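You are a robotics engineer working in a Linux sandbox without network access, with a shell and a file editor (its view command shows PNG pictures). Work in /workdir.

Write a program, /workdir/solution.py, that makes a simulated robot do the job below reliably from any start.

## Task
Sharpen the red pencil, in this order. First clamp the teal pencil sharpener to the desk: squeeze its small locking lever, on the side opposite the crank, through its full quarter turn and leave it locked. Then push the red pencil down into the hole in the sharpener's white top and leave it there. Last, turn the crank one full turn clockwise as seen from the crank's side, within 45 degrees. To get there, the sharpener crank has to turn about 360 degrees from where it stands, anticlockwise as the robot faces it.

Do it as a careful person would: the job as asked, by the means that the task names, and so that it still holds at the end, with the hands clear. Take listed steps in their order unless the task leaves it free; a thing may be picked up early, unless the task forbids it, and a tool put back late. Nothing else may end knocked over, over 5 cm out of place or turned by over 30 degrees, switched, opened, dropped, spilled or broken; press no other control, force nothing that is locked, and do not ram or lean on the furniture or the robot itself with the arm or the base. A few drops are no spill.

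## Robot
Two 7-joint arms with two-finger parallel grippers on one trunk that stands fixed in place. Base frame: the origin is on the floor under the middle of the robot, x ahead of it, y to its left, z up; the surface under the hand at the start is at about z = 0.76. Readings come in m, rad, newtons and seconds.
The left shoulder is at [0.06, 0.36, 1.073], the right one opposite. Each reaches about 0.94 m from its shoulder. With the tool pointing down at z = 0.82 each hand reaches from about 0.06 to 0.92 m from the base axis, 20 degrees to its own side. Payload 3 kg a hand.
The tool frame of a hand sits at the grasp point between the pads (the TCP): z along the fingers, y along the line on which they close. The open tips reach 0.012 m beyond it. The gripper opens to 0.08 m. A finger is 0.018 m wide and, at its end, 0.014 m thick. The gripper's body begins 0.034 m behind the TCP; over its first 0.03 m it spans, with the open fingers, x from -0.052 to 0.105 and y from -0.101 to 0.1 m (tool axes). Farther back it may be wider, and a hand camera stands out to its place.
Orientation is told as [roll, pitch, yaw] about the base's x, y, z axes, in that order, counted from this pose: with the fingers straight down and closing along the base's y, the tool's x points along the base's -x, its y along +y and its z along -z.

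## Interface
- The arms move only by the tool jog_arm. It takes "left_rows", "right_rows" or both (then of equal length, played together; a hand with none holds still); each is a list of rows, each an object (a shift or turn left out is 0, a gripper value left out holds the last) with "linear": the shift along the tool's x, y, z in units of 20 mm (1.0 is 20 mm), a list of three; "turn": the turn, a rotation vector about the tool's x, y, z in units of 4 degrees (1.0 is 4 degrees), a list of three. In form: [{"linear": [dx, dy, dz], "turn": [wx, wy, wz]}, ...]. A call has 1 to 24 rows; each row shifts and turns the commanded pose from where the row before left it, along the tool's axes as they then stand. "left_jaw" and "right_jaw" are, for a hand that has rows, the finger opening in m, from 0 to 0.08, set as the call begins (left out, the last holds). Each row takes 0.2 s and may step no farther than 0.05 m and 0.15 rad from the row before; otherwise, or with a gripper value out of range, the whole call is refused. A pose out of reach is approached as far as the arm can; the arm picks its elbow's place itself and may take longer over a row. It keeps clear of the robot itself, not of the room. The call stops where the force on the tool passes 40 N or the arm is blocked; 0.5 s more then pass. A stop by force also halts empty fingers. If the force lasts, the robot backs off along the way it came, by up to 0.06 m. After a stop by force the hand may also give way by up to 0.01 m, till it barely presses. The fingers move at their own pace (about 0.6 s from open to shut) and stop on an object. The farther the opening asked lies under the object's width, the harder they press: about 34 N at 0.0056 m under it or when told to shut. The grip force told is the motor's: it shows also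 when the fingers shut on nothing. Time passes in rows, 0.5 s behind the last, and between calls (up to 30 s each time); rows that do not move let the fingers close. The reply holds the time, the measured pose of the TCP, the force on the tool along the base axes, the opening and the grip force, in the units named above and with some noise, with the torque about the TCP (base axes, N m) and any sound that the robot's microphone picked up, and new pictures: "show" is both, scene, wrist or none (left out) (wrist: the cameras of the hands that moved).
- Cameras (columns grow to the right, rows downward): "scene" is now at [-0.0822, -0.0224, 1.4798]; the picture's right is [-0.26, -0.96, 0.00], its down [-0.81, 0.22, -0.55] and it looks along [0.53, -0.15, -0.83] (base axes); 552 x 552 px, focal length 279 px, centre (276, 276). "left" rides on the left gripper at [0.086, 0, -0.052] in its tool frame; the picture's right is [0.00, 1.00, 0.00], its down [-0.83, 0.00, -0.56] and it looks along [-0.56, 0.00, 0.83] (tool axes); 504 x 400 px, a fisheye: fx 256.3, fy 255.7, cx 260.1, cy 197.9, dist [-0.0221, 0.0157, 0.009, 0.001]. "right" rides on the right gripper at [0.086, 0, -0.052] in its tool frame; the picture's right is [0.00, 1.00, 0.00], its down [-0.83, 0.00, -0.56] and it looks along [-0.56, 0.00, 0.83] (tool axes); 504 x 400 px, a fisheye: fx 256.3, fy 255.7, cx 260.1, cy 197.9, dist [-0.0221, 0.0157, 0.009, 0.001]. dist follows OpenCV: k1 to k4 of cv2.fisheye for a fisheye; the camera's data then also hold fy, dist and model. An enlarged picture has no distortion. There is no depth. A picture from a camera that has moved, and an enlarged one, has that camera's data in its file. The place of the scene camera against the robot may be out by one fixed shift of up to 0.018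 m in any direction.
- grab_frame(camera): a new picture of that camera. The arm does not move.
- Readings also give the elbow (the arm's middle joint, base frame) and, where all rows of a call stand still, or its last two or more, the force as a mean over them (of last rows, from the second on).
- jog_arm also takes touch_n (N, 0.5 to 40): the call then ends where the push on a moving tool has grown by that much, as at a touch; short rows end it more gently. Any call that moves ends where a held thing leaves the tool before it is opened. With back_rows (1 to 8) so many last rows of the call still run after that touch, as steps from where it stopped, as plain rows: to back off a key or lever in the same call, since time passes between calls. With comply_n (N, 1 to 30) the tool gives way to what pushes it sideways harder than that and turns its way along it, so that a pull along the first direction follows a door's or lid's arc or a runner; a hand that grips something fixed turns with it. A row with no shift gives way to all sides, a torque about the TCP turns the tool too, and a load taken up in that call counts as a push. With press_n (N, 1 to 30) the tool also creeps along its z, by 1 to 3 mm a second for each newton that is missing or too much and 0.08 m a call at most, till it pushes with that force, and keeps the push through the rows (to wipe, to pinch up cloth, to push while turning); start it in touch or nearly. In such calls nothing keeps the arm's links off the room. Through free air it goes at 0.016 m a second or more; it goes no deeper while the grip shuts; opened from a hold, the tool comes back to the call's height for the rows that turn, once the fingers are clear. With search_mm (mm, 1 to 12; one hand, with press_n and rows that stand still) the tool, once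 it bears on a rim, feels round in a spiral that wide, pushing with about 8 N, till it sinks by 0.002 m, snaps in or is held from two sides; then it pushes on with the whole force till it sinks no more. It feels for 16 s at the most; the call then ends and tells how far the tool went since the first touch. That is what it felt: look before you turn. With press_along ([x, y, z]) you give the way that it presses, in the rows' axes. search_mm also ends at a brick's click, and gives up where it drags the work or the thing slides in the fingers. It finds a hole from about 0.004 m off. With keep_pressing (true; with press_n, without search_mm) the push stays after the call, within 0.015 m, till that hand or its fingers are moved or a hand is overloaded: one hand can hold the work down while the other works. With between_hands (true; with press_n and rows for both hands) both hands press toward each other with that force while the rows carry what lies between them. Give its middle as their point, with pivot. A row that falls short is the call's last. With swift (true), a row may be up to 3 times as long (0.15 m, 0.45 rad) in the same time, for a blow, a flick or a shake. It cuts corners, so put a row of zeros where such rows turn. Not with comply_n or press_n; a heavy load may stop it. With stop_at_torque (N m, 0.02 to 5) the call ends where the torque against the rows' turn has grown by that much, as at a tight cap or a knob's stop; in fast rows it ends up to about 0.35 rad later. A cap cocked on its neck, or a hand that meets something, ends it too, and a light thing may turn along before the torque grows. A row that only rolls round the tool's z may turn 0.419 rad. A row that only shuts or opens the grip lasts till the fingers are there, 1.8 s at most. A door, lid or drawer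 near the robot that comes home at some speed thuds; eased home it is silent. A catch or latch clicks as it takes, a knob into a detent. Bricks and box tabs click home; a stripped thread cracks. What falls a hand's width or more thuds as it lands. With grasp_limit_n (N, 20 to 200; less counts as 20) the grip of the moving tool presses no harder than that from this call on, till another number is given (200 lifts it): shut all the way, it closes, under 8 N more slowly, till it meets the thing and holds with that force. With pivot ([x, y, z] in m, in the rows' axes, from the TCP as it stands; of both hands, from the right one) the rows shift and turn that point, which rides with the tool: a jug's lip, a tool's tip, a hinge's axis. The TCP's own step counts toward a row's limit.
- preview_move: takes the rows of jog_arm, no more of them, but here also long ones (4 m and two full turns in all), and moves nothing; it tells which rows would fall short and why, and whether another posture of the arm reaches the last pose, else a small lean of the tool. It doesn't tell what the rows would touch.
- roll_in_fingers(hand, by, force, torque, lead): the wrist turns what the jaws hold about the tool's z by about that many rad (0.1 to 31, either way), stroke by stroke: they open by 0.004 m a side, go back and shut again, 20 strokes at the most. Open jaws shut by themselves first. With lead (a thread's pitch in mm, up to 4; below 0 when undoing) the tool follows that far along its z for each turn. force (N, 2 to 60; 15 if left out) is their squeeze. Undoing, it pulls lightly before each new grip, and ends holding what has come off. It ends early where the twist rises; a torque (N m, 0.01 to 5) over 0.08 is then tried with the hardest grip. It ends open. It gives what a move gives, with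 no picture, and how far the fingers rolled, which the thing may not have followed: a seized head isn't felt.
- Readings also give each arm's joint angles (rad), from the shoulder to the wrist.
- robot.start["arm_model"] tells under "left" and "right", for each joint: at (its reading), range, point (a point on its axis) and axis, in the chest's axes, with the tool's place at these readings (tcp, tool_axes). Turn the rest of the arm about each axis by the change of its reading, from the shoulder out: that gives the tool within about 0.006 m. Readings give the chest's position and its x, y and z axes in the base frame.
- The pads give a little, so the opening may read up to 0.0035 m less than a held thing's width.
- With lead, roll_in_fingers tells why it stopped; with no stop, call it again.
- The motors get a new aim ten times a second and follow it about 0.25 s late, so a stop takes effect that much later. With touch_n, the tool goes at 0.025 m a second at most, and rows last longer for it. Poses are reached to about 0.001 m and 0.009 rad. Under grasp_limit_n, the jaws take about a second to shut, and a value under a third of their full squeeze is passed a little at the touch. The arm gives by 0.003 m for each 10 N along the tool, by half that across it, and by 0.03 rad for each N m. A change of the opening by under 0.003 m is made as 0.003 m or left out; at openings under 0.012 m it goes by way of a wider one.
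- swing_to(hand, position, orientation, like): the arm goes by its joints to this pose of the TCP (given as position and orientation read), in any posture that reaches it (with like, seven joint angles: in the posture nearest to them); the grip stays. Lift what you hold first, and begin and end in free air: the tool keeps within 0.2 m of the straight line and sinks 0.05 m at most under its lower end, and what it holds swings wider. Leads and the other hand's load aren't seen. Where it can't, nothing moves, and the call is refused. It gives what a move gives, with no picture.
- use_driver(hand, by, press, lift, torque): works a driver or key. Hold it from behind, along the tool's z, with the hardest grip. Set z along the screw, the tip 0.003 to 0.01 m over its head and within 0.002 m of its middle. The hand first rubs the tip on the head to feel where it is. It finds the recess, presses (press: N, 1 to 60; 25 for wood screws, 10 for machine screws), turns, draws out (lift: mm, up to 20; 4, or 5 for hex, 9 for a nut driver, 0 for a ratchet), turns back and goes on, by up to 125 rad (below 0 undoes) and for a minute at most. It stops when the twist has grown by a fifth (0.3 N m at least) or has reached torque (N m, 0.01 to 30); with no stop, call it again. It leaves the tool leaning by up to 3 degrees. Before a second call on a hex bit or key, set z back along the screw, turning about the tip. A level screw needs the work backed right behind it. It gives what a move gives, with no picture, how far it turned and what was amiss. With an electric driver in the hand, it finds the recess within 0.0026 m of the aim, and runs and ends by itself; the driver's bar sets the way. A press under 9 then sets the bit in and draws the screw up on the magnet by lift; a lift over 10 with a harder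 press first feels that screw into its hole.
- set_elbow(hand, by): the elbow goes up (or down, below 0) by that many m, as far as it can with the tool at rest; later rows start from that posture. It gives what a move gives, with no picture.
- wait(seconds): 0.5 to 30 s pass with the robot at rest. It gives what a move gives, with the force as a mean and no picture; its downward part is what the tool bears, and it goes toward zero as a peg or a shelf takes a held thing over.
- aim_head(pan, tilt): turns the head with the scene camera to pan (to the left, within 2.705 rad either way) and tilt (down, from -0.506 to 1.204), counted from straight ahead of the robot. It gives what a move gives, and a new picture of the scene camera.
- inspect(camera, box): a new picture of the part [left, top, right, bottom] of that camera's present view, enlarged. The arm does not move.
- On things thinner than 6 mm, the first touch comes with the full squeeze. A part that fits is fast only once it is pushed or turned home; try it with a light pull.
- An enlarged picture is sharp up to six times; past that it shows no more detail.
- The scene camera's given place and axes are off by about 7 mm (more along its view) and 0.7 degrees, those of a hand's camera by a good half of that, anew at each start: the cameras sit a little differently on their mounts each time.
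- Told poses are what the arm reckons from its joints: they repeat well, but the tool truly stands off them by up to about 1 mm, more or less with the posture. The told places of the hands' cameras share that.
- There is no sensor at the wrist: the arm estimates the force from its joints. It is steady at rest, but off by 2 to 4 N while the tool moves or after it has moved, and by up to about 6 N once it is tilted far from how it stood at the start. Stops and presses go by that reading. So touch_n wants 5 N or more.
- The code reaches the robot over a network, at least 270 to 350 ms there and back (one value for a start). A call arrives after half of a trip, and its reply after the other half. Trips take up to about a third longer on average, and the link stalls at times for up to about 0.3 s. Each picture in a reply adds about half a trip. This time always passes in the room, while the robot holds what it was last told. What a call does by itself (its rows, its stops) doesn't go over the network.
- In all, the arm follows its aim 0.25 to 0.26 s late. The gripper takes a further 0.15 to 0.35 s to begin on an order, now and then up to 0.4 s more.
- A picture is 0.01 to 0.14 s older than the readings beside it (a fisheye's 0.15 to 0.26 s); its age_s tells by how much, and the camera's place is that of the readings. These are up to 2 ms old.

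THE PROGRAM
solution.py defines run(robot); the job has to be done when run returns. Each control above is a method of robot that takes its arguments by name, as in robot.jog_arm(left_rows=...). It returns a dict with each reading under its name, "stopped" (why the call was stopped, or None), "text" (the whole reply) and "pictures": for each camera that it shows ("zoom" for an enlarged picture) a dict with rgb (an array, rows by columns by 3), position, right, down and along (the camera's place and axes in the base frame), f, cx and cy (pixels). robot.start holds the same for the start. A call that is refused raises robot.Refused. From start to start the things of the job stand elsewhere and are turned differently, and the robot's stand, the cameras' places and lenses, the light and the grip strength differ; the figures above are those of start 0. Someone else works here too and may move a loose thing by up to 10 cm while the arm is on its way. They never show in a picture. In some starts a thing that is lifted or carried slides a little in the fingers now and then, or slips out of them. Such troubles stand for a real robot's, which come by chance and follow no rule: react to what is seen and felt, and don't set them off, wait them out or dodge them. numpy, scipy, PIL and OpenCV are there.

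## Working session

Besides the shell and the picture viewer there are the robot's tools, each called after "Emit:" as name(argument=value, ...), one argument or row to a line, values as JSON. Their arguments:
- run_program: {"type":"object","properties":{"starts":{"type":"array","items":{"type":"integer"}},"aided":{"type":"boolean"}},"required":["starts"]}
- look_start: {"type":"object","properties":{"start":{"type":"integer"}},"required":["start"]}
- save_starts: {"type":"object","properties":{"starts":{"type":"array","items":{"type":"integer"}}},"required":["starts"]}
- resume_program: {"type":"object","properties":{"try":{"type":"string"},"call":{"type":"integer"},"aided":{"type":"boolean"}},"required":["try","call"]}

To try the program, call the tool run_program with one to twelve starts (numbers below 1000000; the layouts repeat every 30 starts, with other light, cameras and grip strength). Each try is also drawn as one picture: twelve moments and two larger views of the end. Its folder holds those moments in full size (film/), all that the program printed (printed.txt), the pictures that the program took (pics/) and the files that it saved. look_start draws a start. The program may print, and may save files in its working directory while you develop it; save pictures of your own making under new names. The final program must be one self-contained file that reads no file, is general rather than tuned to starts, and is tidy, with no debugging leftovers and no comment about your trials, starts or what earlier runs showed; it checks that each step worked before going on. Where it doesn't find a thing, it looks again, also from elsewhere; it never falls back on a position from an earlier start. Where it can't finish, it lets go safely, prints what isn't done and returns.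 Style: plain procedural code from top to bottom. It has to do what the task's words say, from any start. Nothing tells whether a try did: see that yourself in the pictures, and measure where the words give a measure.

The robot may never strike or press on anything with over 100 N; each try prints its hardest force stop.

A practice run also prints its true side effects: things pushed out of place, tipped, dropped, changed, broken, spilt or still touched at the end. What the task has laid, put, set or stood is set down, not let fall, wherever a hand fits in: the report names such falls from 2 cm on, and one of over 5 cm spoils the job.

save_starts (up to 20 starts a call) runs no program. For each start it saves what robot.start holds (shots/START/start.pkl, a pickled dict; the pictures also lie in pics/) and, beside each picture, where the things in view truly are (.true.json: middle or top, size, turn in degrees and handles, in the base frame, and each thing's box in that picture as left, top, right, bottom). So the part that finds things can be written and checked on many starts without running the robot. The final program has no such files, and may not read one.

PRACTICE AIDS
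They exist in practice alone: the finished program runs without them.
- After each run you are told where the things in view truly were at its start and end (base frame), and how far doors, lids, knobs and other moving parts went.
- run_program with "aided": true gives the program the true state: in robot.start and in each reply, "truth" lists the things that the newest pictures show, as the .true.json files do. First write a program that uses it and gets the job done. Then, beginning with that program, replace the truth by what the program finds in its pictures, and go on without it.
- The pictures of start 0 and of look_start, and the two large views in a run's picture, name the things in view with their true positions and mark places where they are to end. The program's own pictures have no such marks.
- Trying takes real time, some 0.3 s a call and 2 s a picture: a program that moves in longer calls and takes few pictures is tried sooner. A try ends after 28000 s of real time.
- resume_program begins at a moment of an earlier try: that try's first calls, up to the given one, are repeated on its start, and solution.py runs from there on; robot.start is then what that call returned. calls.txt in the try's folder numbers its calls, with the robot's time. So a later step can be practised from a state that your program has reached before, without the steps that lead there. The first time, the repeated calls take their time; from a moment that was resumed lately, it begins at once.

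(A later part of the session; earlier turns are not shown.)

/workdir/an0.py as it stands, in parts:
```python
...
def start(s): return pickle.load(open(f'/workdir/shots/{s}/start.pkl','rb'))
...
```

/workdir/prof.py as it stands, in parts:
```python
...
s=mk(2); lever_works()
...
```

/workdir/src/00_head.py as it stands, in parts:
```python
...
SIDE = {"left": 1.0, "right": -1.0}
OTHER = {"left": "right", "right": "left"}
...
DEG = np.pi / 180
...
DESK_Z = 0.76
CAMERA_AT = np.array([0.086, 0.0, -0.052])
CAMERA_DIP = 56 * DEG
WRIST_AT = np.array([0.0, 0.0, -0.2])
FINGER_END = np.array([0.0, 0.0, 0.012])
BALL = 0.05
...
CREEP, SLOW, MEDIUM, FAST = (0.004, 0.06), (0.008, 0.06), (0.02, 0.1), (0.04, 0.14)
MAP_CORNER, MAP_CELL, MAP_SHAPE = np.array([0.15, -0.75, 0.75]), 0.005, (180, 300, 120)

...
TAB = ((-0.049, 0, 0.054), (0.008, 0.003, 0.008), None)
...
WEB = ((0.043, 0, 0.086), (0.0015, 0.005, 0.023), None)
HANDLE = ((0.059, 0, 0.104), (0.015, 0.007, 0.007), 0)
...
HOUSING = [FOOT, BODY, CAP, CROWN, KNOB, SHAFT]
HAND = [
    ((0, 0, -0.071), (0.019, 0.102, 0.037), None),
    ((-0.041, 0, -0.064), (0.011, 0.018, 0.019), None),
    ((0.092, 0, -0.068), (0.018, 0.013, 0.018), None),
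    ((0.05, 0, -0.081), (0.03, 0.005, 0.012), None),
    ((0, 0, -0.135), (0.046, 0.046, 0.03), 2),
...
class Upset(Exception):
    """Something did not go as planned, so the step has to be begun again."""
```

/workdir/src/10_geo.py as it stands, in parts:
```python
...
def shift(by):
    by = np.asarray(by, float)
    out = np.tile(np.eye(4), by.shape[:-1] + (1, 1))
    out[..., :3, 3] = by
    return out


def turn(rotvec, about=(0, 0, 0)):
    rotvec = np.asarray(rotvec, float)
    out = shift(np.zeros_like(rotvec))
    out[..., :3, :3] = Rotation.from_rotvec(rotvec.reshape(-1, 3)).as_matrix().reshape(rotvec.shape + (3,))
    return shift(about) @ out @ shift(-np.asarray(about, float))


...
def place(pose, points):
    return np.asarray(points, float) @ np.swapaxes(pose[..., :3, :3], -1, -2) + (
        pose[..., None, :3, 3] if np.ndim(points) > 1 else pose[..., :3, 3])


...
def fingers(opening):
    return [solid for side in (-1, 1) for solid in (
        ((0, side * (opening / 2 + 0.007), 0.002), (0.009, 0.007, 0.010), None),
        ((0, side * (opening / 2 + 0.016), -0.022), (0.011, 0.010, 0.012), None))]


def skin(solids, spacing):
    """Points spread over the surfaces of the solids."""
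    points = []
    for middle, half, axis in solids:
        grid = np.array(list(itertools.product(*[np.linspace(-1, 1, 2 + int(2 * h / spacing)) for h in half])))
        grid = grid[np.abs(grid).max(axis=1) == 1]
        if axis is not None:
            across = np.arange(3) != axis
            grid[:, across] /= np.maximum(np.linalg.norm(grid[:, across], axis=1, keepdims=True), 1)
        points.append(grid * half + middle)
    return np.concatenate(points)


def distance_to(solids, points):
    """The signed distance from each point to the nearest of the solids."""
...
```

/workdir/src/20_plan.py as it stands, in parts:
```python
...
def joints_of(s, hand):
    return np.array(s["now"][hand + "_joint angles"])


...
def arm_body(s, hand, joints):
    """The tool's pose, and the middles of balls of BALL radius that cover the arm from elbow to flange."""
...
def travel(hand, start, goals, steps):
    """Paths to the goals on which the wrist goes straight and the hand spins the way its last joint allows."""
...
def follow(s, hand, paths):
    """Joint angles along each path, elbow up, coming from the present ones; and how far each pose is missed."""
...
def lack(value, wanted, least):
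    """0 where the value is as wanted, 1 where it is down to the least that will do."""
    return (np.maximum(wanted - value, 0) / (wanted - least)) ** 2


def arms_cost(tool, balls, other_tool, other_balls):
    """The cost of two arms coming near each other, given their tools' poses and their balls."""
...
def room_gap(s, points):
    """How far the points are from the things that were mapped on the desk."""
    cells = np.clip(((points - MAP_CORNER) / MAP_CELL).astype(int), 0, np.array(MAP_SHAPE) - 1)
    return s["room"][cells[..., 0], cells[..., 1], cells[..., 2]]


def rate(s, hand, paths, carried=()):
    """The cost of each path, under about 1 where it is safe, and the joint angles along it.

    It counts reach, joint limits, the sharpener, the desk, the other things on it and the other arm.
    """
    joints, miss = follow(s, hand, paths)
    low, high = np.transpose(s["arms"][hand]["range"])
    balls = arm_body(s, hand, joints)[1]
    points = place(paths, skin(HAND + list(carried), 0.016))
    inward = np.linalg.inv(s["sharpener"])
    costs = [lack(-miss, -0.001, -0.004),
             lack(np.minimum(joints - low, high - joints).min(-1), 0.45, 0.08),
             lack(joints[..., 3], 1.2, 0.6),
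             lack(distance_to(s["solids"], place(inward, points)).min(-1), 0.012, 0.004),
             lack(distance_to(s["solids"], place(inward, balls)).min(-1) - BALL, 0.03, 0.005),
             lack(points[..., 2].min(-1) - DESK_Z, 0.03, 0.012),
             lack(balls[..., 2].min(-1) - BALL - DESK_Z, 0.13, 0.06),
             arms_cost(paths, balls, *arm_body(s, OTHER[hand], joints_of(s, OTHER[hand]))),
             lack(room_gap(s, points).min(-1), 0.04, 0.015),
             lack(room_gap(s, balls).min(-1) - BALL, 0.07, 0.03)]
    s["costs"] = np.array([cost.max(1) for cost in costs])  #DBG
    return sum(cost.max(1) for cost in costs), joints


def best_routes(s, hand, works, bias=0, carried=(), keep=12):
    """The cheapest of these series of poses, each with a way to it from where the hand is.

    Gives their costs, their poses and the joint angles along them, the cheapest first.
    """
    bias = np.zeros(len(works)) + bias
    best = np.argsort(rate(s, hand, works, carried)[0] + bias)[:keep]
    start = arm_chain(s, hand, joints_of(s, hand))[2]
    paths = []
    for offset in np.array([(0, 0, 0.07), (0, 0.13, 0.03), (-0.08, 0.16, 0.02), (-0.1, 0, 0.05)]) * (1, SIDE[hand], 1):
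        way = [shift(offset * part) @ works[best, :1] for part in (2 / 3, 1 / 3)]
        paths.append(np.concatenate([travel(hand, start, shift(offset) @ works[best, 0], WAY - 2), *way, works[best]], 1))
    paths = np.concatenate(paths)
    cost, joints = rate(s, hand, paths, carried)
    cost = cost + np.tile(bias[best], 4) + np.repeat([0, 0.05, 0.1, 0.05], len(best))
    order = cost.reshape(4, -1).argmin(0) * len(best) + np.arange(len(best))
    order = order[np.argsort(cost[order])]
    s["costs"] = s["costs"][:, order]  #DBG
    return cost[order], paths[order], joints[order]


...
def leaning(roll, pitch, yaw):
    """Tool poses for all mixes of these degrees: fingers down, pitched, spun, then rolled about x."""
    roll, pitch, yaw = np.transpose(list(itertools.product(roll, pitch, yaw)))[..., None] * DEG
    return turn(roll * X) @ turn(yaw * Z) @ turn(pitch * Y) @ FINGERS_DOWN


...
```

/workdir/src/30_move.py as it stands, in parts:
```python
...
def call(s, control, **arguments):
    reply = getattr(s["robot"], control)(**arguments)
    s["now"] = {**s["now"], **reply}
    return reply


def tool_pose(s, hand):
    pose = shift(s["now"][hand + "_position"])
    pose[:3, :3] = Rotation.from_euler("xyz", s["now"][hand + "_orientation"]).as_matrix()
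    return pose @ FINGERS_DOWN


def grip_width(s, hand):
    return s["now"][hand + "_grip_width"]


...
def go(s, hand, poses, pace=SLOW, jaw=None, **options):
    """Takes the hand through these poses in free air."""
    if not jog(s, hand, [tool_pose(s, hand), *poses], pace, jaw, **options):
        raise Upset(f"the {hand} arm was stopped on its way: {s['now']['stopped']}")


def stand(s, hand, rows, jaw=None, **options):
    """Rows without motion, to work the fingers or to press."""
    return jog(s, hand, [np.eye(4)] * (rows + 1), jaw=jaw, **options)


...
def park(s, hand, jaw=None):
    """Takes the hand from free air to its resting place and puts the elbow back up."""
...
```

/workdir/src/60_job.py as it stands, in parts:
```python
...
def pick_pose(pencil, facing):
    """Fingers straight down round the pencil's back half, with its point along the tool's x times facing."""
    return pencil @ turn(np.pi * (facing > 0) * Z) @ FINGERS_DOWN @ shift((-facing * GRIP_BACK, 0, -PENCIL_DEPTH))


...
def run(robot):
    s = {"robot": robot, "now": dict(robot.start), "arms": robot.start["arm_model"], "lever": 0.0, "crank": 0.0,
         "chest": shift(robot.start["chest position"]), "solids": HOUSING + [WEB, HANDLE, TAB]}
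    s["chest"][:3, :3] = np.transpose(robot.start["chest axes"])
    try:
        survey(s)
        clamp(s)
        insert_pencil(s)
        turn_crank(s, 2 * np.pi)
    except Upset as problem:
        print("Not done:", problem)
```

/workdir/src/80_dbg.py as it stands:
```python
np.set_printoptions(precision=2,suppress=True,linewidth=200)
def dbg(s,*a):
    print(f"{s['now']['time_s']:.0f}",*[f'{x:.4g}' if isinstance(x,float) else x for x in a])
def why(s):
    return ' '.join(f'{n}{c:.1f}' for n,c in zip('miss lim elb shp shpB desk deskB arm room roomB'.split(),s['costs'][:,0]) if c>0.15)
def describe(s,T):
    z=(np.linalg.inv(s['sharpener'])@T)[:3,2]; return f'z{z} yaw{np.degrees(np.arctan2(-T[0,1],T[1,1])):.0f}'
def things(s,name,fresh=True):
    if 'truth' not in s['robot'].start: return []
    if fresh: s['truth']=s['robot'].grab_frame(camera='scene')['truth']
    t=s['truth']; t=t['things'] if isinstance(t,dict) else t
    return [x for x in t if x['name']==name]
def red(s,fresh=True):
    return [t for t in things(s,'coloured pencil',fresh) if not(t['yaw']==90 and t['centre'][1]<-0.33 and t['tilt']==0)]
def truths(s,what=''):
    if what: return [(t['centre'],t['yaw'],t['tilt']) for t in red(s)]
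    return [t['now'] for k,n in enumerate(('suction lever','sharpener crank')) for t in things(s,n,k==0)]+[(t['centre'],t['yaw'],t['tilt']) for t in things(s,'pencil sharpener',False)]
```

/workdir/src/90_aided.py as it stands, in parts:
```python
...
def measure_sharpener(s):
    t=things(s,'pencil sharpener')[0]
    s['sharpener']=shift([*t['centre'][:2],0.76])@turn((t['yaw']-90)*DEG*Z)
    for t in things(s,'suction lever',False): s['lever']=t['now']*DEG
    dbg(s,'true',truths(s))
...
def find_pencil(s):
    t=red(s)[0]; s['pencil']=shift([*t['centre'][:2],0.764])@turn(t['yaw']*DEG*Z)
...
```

View /workdir/runs/014_start4/film.png

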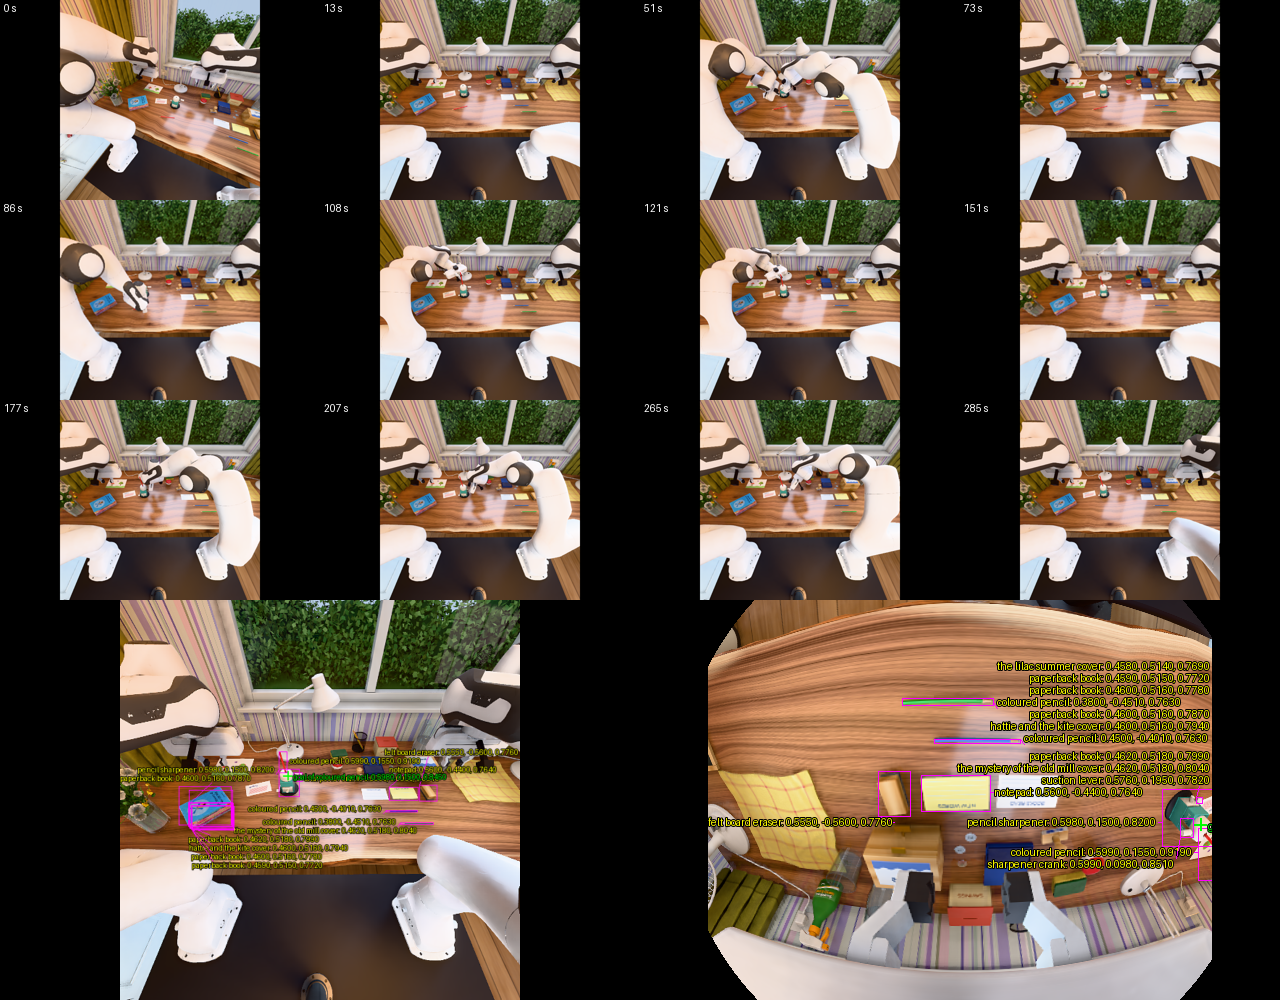

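```bash
cd /workdir; cat > src/40_see.py <<'EOF'
# ---------------------------------------------------------------- pictures

def project(picture, points):
    """The pixels at which the picture shows these points."""
    x, y, z = [(points - picture["position"]) @ picture[axis] for axis in ("right", "down", "along")]
    if "dist" in picture:
        radius = np.hypot(x, y) + 1e-9
        angle = np.arctan2(radius, z)
        scale = angle * np.polyval([*picture["dist"][::-1], 1], angle ** 2) / radius
    else:
        scale = 1 / np.maximum(z, 1e-6)
    return np.stack([picture["f"] * scale * x + picture["cx"], picture.get("fy", picture["f"]) * scale * y + picture["cy"]], -1)


def sample(picture, grid):
    """The picture's colours at a grid of points, NaN where it doesn't show them."""
    pixels = (project(picture, grid) - 0.5).astype(np.float32)
    return cv2.remap(picture["rgb"].astype(np.float32), pixels, None, cv2.INTER_LINEAR, borderValue=(np.nan,) * 3)


def plane_grid(middle, right, down, columns, rows):
    return middle + (np.arange(columns) - (columns - 1) / 2)[:, None] * right + (
        np.arange(rows) - (rows - 1) / 2)[:, None, None] * down


def shoot(s, camera, target=None, reach=0.11):
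    """A new picture of a camera, enlarged round the target if one is given."""
    if target is None:
        picture = call(s, "grab_frame", camera=camera)["pictures"][camera]
    else:
        lens = s["robot"].start["pictures"][camera]
        tool = tool_pose(s, camera)
        axes = dict(zip(("right", "down", "along"), CAMERA_AXES @ tool[:3, :3].T), position=place(tool, CAMERA_AT))
        middle = project({**lens, **axes}, target)
        half = lens["f"] * reach / np.linalg.norm(target - axes["position"])
        box = np.clip([middle - half, middle + half], 0, lens["rgb"].shape[1::-1]).round().astype(int)
        picture = call(s, "inspect", camera=camera, box=box.ravel().tolist())["pictures"]["zoom"]
    picture = dict(picture, camera=camera, told=picture["position"], turned=np.eye(3),
                   arms={hand: (tool_pose(s, hand), arm_body(s, hand, joints_of(s, hand))[1], grip_width(s, hand))
                         for hand in SIDE})
    if camera in SIDE:
        picture["turned"] = tool_pose(s, camera)[:3, :3]
    keep(s, picture)  #DBG
    return corrected(picture, s["offsets"])


def corrected(picture, offsets):
    """The picture with its camera's place put right by the offset found for that camera's mount."""
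    return dict(picture, position=picture["told"] + picture["turned"] @ offsets[picture["camera"]])


def look_poses(target, azimuths, dips, distances):
    """Tool poses from which the hand's camera looks at the target, for all mixes of these values."""
    tools = leaning([0], np.array(dips) - CAMERA_DIP, azimuths)
    return np.concatenate([shift(target) @ tools @ shift(-CAMERA_AT - distance * CAMERA_AXES[2]) for distance in distances])


def look_from(s, hand, poses, bias=0):
    """Takes the hand to the cheapest of these poses. False if none is safe."""
    paths = travel(hand, tool_pose(s, hand), poses, 6)
    costs = rate(s, hand, paths, fingers(grip_width(s, hand)))[0] + bias
    if costs.min() > 1.5:
        return False
    go(s, hand, paths[costs.argmin()], FAST)
    stand(s, hand, 1)
    return True


EOF
python - <<'EOF'
p='/workdir/src/00_head.py'; t=open(p).read()
t=t.replace("CAMERA_DIP = 56 * DEG\n","CAMERA_AXES = np.array([[0.0, 1.0, 0.0], [-0.8264, 0.0, -0.5631], [-0.5631, 0.0, 0.8264]])\nCAMERA_DIP = 55.7\n")
open(p,'w').write(t)
p='/workdir/src/60_job.py'; t=open(p).read()
t=t.replace('''"solids": HOUSING + [WEB, HANDLE, TAB]}''','''"solids": HOUSING + [WEB, HANDLE, TAB],
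         "offsets": {camera: np.zeros(3) for camera in ("scene", *SIDE)}}''')
open(p,'w').write(t)
EOF
cat >> src/80_dbg.py <<'EOF'
def keep(s,picture):
    import pickle
    s['n']=s.get('n',0)+1
    pickle.dump(dict(picture,tag=s.get('tag'),truth=s['now'].get('truth'),time=s['now']['time_s']),open(f"p{s['n']:03d}.pkl",'wb'))
EOF
cat > src/91_collect.py <<'EOF'
def clamp(s):
    import pickle
    pickle.dump({k:v for k,v in s['robot'].start.items() if k!='pictures'},open('start.pkl','wb'))
    s['tag']='scene'; shoot(s,'scene')
    for hand in SIDE:
        s['tag']='map'
        for y in (0.3,0.06) if hand=='left' else (-0.36,-0.12):
            T=shift((0.54,y,1.2))@leaning([0],[-22],[0])[0]
            go(s,hand,travel(hand,tool_pose(s,hand),T,4),FAST,0.08)
            for d in [(0,0,0),0.04*CAMERA_AXES[0],-0.03*CAMERA_AXES[0],0.035*CAMERA_AXES[1]]:
                go(s,hand,[T@shift(d)]*2,FAST); shoot(s,hand)
        park(s,hand)
    measure_sharpener(s); find_pencil(s)
    target=place(s['sharpener'],(0,0,0.07))+np.random.randn(3)*[.008,.008,0]
    for hand in SIDE:
        s['tag']='sharp'
        for az in (80,45,5):
            azs=-SIDE[hand]*(az+np.array([0,-12,12,-24]))
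            poses=look_poses(target,azs,[45,35],[0.3,0.26])
            ok=look_from(s,hand,poses,np.arange(len(poses))*0.03); dbg(s,hand,az,ok,why(s))
            if ok: shoot(s,hand,target)
        if hand=='left':
            s['tag']='pencil'
            for f in (-1,1):
                if look_from(s,hand,(shift(0.1*Z)@pick_pose(s['pencil'],f))[None]): shoot(s,hand); break
            go(s,hand,[shift(0.1*Z)@tool_pose(s,hand)],FAST)
        park(s,hand)
    raise Upset('end')
EOF
cd src; cat 00_head.py 10_geo.py 20_plan.py 30_move.py 40_see.py 60_job.py 80_dbg.py 90_aided.py 91_collect.py > ../solution.py
```

```text
(no output)
```

Emit:
run_program(
  starts=[1,14,8,24],
  aided=true,
)

```text
start 1: the program crashed; ended at 62 s after 43 calls; force stops 0; side effects: none; picture: runs/015_start1/film.png
truly, at the start (base frame, m): coloured pencil middle [0.415, -0.289, 0.763], turned -111.0 degrees; sharpener hole top [0.636, -0.126, 0.845], turned -79.0 degrees; sharpener crank middle [0.585, -0.136, 0.851], turned to 0.0 degrees (shut 0.0, open 360.0); pencil sharpener middle [0.636, -0.126, 0.82], turned -79.0 degrees; reading record card middle [0.56, -0.345, 0.76], turned -90.0 degrees; rubber stamp middle [0.67, -0.27, 0.799], turned -78.0 degrees; shavings tray middle [0.634, -0.115, 0.789], turned -79.0 degrees; coloured pencil middle [0.45, -0.451, 0.763], turned 90.0 degrees; dial middle [0.74, -0.16, 0.808], turned to 0.0 degrees (shut 0.0, open 355.0); notepad middle [0.56, -0.49, 0.764], turned -88.0 degrees
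truly, at the end (base frame, m): suction lever middle [0.68, -0.117, 0.803], turned to 0.0 degrees (shut 0.0, open 90.0); coloured pencil middle [0.415, -0.289, 0.763], turned -111.0 degrees; sharpener hole top [0.636, -0.126, 0.845], turned -79.0 degrees; sharpener crank middle [0.585, -0.136, 0.851], turned to 0.0 degrees (shut 0.0, open 360.0); the mystery of the old mill cover middle [0.462, 0.468, 0.804], turned to -0.0 degrees (shut 0.0, open 178.0); coloured pencil middle [0.45, -0.451, 0.763], turned 90.0 degrees; coloured pencil middle [0.38, -0.501, 0.763], turned 90.0 degrees; paperback book middle [0.462, 0.468, 0.799], turned -49.0 degrees; hattie and the kite cover middle [0.46, 0.466, 0.794], turned to -0.0 degrees (shut 0.0, open 178.0); tied bunch of flowers middle [0.326, 0.658, 0.993], turned 0.0 degrees; paperback book middle [0.46, 0.466, 0.787], turned -49.0 degrees; paperback book middle [0.46, 0.466, 0.778], turned -49.0 degrees; puzzle club cover middle [0.459, 0.465, 0.775], turned to -0.0 degrees (shut 0.0, open 178.0); paperback book middle [0.459, 0.465, 0.772], turned -48.0 degrees; the lilac summer cover middle [0.458, 0.464, 0.769], turned to -0.0 degrees (shut 0.0, open 178.0); paperback book middle [0.457, 0.464, 0.764], turned -49.0 degrees
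truly, parts that move: sharpener crank turns from 0 (shut) to 360 (open) degrees: 0 at the start, 0 to 0 on the way, 0 at the end; dial turns from 0 (shut) to 355 (open) degrees: 0 at the start, 0 to 0 on the way, 0 at the end; the mystery of the old mill cover turns from 0 (shut) to 178 (open) degrees: -0 at the start, -0 to -0 on the way, -0 at the end; hattie and the kite cover turns from 0 (shut) to 178 (open) degrees: -0 at the start, -0 to -0 on the way, -0 at the end; puzzle club cover turns from 0 (shut) to 178 (open) degrees: -0 at the start, -0 to -0 on the way, -0 at the end; the lilac summer cover turns from 0 (shut) to 178 (open) degrees: -0 at the start, -0 to -0 on the way, -0 at the end; winding key turns from 0 (shut) to 1440 (open) degrees: -0 at the start, -0 to -0 on the way, -0 at the end; suction lever turns from 0 (shut) to 90 (open) degrees: 0 at the start, 0 to 0 on the way, 0 at the end
Traceback (most recent call last):
  File "solution.py", line 718, in run
    clamp(s)
    ~~~~~^^^
  File "solution.py", line 785, in clamp
    measure_sharpener(s); find_pencil(s)
    ~~~~~~~~~~~~~~~~~^^^
  File "solution.py", line 758, in measure_sharpener
    t=things(s,'pencil sharpener')[0]
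      ~~~~~~~~~~~~~~~~~~~~~~~~~~~~^^^
IndexError: list index out of range

start 14: the program crashed; ended at 60 s after 43 calls; force stops 0; side effects: none; picture: runs/015_start14/film.png
truly, at the start (base frame, m): suction lever middle [0.668, 0.003, 0.803], turned to 0.0 degrees (shut 0.0, open 90.0); coloured pencil middle [0.288, -0.11, 0.763], turned -114.0 degrees; sharpener hole top [0.625, 0.016, 0.845], turned -107.0 degrees; sharpener crank middle [0.575, 0.031, 0.851], turned to 0.0 degrees (shut 0.0, open 360.0); pencil sharpener middle [0.625, 0.016, 0.82], turned -107.0 degrees; scribbled card middle [0.6, 0.26, 0.76], its own corners [[0.544, 0.309, 0.76], [0.583, 0.188, 0.76], [0.656, 0.211, 0.76], [0.617, 0.332, 0.76]], 100% lying open; dial middle [0.74, -0.16, 0.808], turned to 0.0 degrees (shut 0.0, open 355.0); the mystery of the old mill cover middle [0.462, 0.468, 0.804], turned to -0.0 degrees (shut 0.0, open 178.0); rubber stamp middle [0.67, -0.27, 0.799], turned -78.0 degrees; paperback book middle [0.462, 0.468, 0.799], turned -49.0 degrees; shavings tray middle [0.628, 0.027, 0.789], turned -107.0 degrees; hattie and the kite cover middle [0.46, 0.466, 0.794], turned to -0.0 degrees (shut 0.0, open 178.0); paperback book middle [0.46, 0.466, 0.787], turned -49.0 degrees; paperback book middle [0.46, 0.466, 0.778], turned -49.0 degrees; puzzle club cover middle [0.459, 0.465, 0.775], turned to -0.0 degrees (shut 0.0, open 178.0); reading timer middle [0.74, -0.16, 0.777], turned -90.0 degrees
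truly, at the end (base frame, m): suction lever middle [0.668, 0.003, 0.803], turned to 0.0 degrees (shut 0.0, open 90.0); coloured pencil middle [0.288, -0.11, 0.763], turned -114.0 degrees; sharpener hole top [0.625, 0.016, 0.845], turned -107.0 degrees; sharpener crank middle [0.575, 0.031, 0.851], turned to 0.0 degrees (shut 0.0, open 360.0); the mystery of the old mill cover middle [0.462, 0.468, 0.804], turned to -0.0 degrees (shut 0.0, open 178.0); coloured pencil middle [0.45, -0.451, 0.763], turned 90.0 degrees; coloured pencil middle [0.38, -0.501, 0.763], turned 90.0 degrees; paperback book middle [0.462, 0.468, 0.799], turned -49.0 degrees; hattie and the kite cover middle [0.46, 0.466, 0.794], turned to -0.0 degrees (shut 0.0, open 178.0); tied bunch of flowers middle [0.326, 0.658, 0.993], turned 0.0 degrees; paperback book middle [0.46, 0.466, 0.787], turned -49.0 degrees; paperback book middle [0.46, 0.466, 0.778], turned -49.0 degrees; puzzle club cover middle [0.459, 0.465, 0.775], turned to -0.0 degrees (shut 0.0, open 178.0); paperback book middle [0.459, 0.465, 0.772], turned -48.0 degrees; the lilac summer cover middle [0.458, 0.464, 0.769], turned to -0.0 degrees (shut 0.0, open 178.0); paperback book middle [0.457, 0.464, 0.764], turned -49.0 degrees
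truly, parts that move: suction lever turns from 0 (shut) to 90 (open) degrees: 0 at the start, 0 to 0 on the way, 0 at the end; sharpener crank turns from 0 (shut) to 360 (open) degrees: 0 at the start, 0 to 0 on the way, 0 at the end; dial turns from 0 (shut) to 355 (open) degrees: 0 at the start, 0 to 0 on the way, 0 at the end; the mystery of the old mill cover turns from 0 (shut) to 178 (open) degrees: -0 at the start, -0 to -0 on the way, -0 at the end; hattie and the kite cover turns from 0 (shut) to 178 (open) degrees: -0 at the start, -0 to -0 on the way, -0 at the end; puzzle club cover turns from 0 (shut) to 178 (open) degrees: -0 at the start, -0 to -0 on the way, -0 at the end; the lilac summer cover turns from 0 (shut) to 178 (open) degrees: -0 at the start, -0 to -0 on the way, -0 at the end; winding key turns from 0 (shut) to 1440 (open) degrees: -0 at the start, -0 to -0 on the way, -0 at the end
Traceback (most recent call last):
  File "solution.py", line 718, in run
    clamp(s)
    ~~~~~^^^
  File "solution.py", line 785, in clamp
    measure_sharpener(s); find_pencil(s)
    ~~~~~~~~~~~~~~~~~^^^
  File "solution.py", line 758, in measure_sharpener
    t=things(s,'pencil sharpener')[0]
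      ~~~~~~~~~~~~~~~~~~~~~~~~~~~~^^^
IndexError: list index out of range

start 8: the program did not end by itself; ended at 7 s after 3 calls; force stops 0; side effects: none; picture: runs/015_start8/film.png
truly, at the start (base frame, m): suction lever middle [0.616, 0.003, 0.803], turned to 0.0 degrees (shut 0.0, open 90.0); coloured pencil middle [0.381, -0.026, 0.763], turned -28.0 degrees; sharpener hole top [0.623, -0.041, 0.845], turned 9.0 degrees; sharpener crank middle [0.631, -0.092, 0.851], turned to 0.0 degrees (shut 0.0, open 360.0); scribbled card middle [0.6, 0.31, 0.76], its own corners [[0.544, 0.359, 0.76], [0.583, 0.238, 0.76], [0.656, 0.261, 0.76], [0.617, 0.382, 0.76]], 100% lying open; pencil sharpener middle [0.623, -0.041, 0.82], turned 9.0 degrees; shavings tray middle [0.612, -0.043, 0.789], turned 9.0 degrees; reading record card middle [0.56, -0.295, 0.76], turned -90.0 degrees; coloured pencil middle [0.45, -0.401, 0.763], turned 90.0 degrees; rubber stamp middle [0.67, -0.22, 0.799], turned -78.0 degrees; notepad middle [0.56, -0.44, 0.764], turned -88.0 degrees; the mystery of the old mill cover middle [0.462, 0.518, 0.804], turned to -0.0 degrees (shut 0.0, open 178.0); paperback book middle [0.462, 0.518, 0.799], turned -49.0 degrees; hattie and the kite cover middle [0.46, 0.516, 0.794], turned to -0.0 degrees (shut 0.0, open 178.0); paperback book middle [0.46, 0.516, 0.787], turned -49.0 degrees; coloured pencil middle [0.38, -0.451, 0.763], turned 90.0 degrees
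truly, at the end (base frame, m): suction lever middle [0.616, 0.003, 0.803], turned to 0.0 degrees (shut 0.0, open 90.0); coloured pencil middle [0.381, -0.026, 0.763], turned -28.0 degrees; sharpener hole top [0.623, -0.041, 0.845], turned 9.0 degrees; sharpener crank middle [0.631, -0.092, 0.851], turned to 0.0 degrees (shut 0.0, open 360.0); coloured pencil middle [0.38, -0.451, 0.763], turned 90.0 degrees; coloured pencil middle [0.45, -0.401, 0.763], turned 90.0 degrees; the mystery of the old mill cover middle [0.462, 0.518, 0.804], turned to -0.0 degrees (shut 0.0, open 178.0); paperback book middle [0.462, 0.518, 0.799], turned -49.0 degrees; hattie and the kite cover middle [0.46, 0.516, 0.794], turned to -0.0 degrees (shut 0.0, open 178.0); notepad middle [0.56, -0.44, 0.764], turned -88.0 degrees; paperback book middle [0.46, 0.516, 0.787], turned -49.0 degrees; paperback book middle [0.46, 0.516, 0.778], turned -49.0 degrees; puzzle club cover middle [0.459, 0.515, 0.775], turned to -0.0 degrees (shut 0.0, open 178.0); felt board eraser middle [0.555, -0.56, 0.776], turned 8.0 degrees; paperback book middle [0.459, 0.515, 0.772], turned -48.0 degrees; the lilac summer cover middle [0.458, 0.514, 0.769], turned to -0.0 degrees (shut 0.0, open 178.0)
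truly, parts that move: suction lever turns from 0 (shut) to 90 (open) degrees: 0 at the start, 0 to 0 on the way, 0 at the end; sharpener crank turns from 0 (shut) to 360 (open) degrees: 0 at the start, 0 to 0 on the way, 0 at the end; the mystery of the old mill cover turns from 0 (shut) to 178 (open) degrees: -0 at the start, -0 to -0 on the way, -0 at the end; hattie and the kite cover turns from 0 (shut) to 178 (open) degrees: -0 at the start, -0 to -0 on the way, -0 at the end; puzzle club cover turns from 0 (shut) to 178 (open) degrees: -0 at the start, -0 to -0 on the way, -0 at the end; the lilac summer cover turns from 0 (shut) to 178 (open) degrees: -0 at the start, -0 to -0 on the way, -0 at the end

start 24: the program did not end by itself; ended at 6 s after 3 calls; force stops 0; side effects: none; picture: runs/015_start24/film.png
truly, at the start (base frame, m): suction lever middle [0.656, -0.038, 0.803], turned to 0.0 degrees (shut 0.0, open 90.0); coloured pencil middle [0.374, -0.084, 0.763], turned -101.0 degrees; sharpener hole top [0.636, 0.002, 0.845], turned -154.0 degrees; sharpener crank middle [0.613, 0.049, 0.851], turned to 0.0 degrees (shut 0.0, open 360.0); the mystery of the old mill cover middle [0.462, 0.368, 0.804], turned to -0.0 degrees (shut 0.0, open 178.0); dial middle [0.74, -0.26, 0.808], turned to 0.0 degrees (shut 0.0, open 355.0); paperback book middle [0.462, 0.368, 0.799], turned -49.0 degrees; hattie and the kite cover middle [0.46, 0.366, 0.794], turned to -0.0 degrees (shut 0.0, open 178.0); paperback book middle [0.46, 0.366, 0.787], turned -49.0 degrees; pencil sharpener middle [0.636, 0.002, 0.82], turned -154.0 degrees; rubber stamp middle [0.67, -0.37, 0.799], turned -78.0 degrees; scribbled card middle [0.6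, 0.16, 0.76], its own corners [[0.544, 0.209, 0.76], [0.583, 0.088, 0.76], [0.656, 0.111, 0.76], [0.617, 0.232, 0.76]], 100% lying open; paperback book middle [0.46, 0.366, 0.778], turned -49.0 degrees; puzzle club cover middle [0.459, 0.365, 0.775], turned to -0.0 degrees (shut 0.0, open 178.0); paperback book middle [0.459, 0.365, 0.772], turned -48.0 degrees; reading timer middle [0.74, -0.26, 0.777], turned -90.0 degrees
truly, at the end (base frame, m): suction lever middle [0.656, -0.038, 0.803], turned to 0.0 degrees (shut 0.0, open 90.0); coloured pencil middle [0.374, -0.084, 0.763], turned -101.0 degrees; sharpener hole top [0.636, 0.002, 0.845], turned -154.0 degrees; sharpener crank middle [0.613, 0.049, 0.851], turned to 0.0 degrees (shut 0.0, open 360.0); tied bunch of flowers middle [0.326, 0.558, 0.993], turned 0.0 degrees; the mystery of the old mill cover middle [0.462, 0.368, 0.804], turned to -0.0 degrees (shut 0.0, open 178.0); paperback book middle [0.462, 0.368, 0.799], turned -49.0 degrees; hattie and the kite cover middle [0.46, 0.366, 0.794], turned to -0.0 degrees (shut 0.0, open 178.0); paperback book middle [0.46, 0.366, 0.787], turned -49.0 degrees; paperback book middle [0.46, 0.366, 0.778], turned -49.0 degrees; puzzle club cover middle [0.459, 0.365, 0.775], turned to -0.0 degrees (shut 0.0, open 178.0); paperback book middle [0.459, 0.365, 0.772], turned -48.0 degrees; the lilac summer cover middle [0.458, 0.364, 0.769], turned to -0.0 degrees (shut 0.0, open 178.0); paperback book middle [0.457, 0.364, 0.764], turned -49.0 degrees; coloured pencil middle [0.45, -0.551, 0.763], turned 90.0 degrees; coloured pencil middle [0.38, -0.601, 0.763], turned 90.0 degrees
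truly, parts that move: suction lever turns from 0 (shut) to 90 (open) degrees: 0 at the start, 0 to 0 on the way, 0 at the end; sharpener crank turns from 0 (shut) to 360 (open) degrees: 0 at the start, 0 to 0 on the way, 0 at the end; the mystery of the old mill cover turns from 0 (shut) to 178 (open) degrees: -0 at the start, -0 to -0 on the way, -0 at the end; dial turns from 0 (shut) to 355 (open) degrees: 0 at the start, 0 to 0 on the way, 0 at the end; hattie and the kite cover turns from 0 (shut) to 178 (open) degrees: -0 at the start, -0 to -0 on the way, -0 at the end; puzzle club cover turns from 0 (shut) to 178 (open) degrees: -0 at the start, -0 to -0 on the way, -0 at the end; the lilac summer cover turns from 0 (shut) to 178 (open) degrees: -0 at the start, -0 to -0 on the way, -0 at the end
```

```bash
cd /workdir; free -m; cat /sys/fs/cgroup/memory.max /sys/fs/cgroup/memory.events 2>/dev/null; ls runs/015_start1 | head -30 | tr '\n' ' '; cat runs/015_start8/printed.txt; df -h /workdir | tail -1; du -sh runs
```

```text
               total        used        free      shared  buff/cache   available
Mem:            3984         314        3649          13         239        3670
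Swap:              0           0           0
calls.txt film film.png p001.pkl p002.pkl p003.pkl p004.pkl p005.pkl p006.pkl p007.pkl p008.pkl p009.pkl p010.pkl p011.pkl p012.pkl p013.pkl p014.pkl p015.pkl p016.pkl p017.pkl pics printed.txt solution.py start.pkl /dev/vda        252G  1.7G   80G   3% /
254M	runs
```

```bash
cd /workdir; python - <<'EOF'
p='/workdir/src/00_head.py'; t=open(p).read()
t=t.replace("np.array([0.15, -0.75, 0.75]), 0.005, (180, 300, 120)","np.array([0.25, -0.6, 0.75]), 0.008, (100, 150, 75)")
open(p,'w').write(t)
p='/workdir/src/20_plan.py'; t=open(p).read()
a=t.index("def rate("); b=t.index("def best_routes")
t=t[:a]+'''def rate(s, hand, paths, carried=()):
    """The cost of each path, under about 1 where it is safe, and the joint angles along it.

    It counts reach, joint limits, the sharpener, the desk, the other things on it and the other arm.
    """
    joints, miss = follow(s, hand, paths)
    low, high = np.transpose(s["arms"][hand]["range"])
    shell = skin(HAND + list(carried), 0.016)
    inward = np.linalg.inv(s["sharpener"])
    other = arm_body(s, OTHER[hand], joints_of(s, OTHER[hand]))
    worst = 0
    for step in range(paths.shape[1]):
        tools, angles = paths[:, step], joints[:, step]
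        points, balls = place(tools, shell), arm_body(s, hand, angles)[1]
        worst = np.maximum(worst, [
            lack(-miss[:, step], -0.001, -0.004),
            lack(np.minimum(angles - low, high - angles).min(-1), 0.45, 0.08),
            lack(angles[:, 3], 1.2, 0.6),
            lack(distance_to(s["solids"], place(inward @ tools, shell)).min(-1), 0.012, 0.004),
            lack(distance_to(s["solids"], place(inward, balls)).min(-1) - BALL, 0.03, 0.005),
            lack(points[..., 2].min(-1) - DESK_Z, 0.03, 0.012),
            lack(balls[..., 2].min(-1) - BALL - DESK_Z, 0.13, 0.06),
            arms_cost(tools, balls, *other),
            lack(room_gap(s, points).min(-1), 0.04, 0.015),
            lack(room_gap(s, balls).min(-1) - BALL, 0.07, 0.03)])
    s["costs"] = worst  #DBG
    return worst.sum(0), joints


'''+t[b:]
open(p,'w').write(t)
p='/workdir/src/10_geo.py'; t=open(p).read()
t=t.replace("""        grid = np.array(list(itertools.product(*[np.linspace(-1, 1, 2 + int(2 * h / spacing)) for h in half])))
""","""        grid = np.stack(np.meshgrid(*[np.linspace(-1, 1, 2 + int(2 * h / spacing)) for h in half]), -1).reshape(-1, 3)
""")
open(p,'w').write(t)
p='/workdir/src/80_dbg.py'; t=open(p).read()
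t=t.replace("""    if fresh: s['truth']=s['robot'].grab_frame(camera='scene')['truth']
""","""    if fresh: s['truth']=s['robot'].grab_frame(camera='scene')['truth']
    if fresh is None: s['truth']=s['robot'].start['truth']
""")
open(p,'w').write(t)
p='/workdir/src/91_collect.py'; t=open(p).read()
t=t.replace("    measure_sharpener(s); find_pencil(s)\n","""    t=things(s,'sharpener hole',None)[0]; s['sharpener']=shift([*t['top'][:2],0.76])@turn((t['yaw']-90)*DEG*Z)
    t=red(s,None)[0]; s['pencil']=shift([*t['centre'][:2],0.764])@turn(t['yaw']*DEG*Z)
""")
open(p,'w').write(t)
EOF
/usr/bin/time -v python prof.py 2>&1 | egrep "Maximum res|function calls"
cd src; cat 00_head.py 10_geo.py 20_plan.py 30_move.py 40_see.py 60_job.py 80_dbg.py 90_aided.py 91_collect.py > ../solution.py
```

```text
(no output)
```

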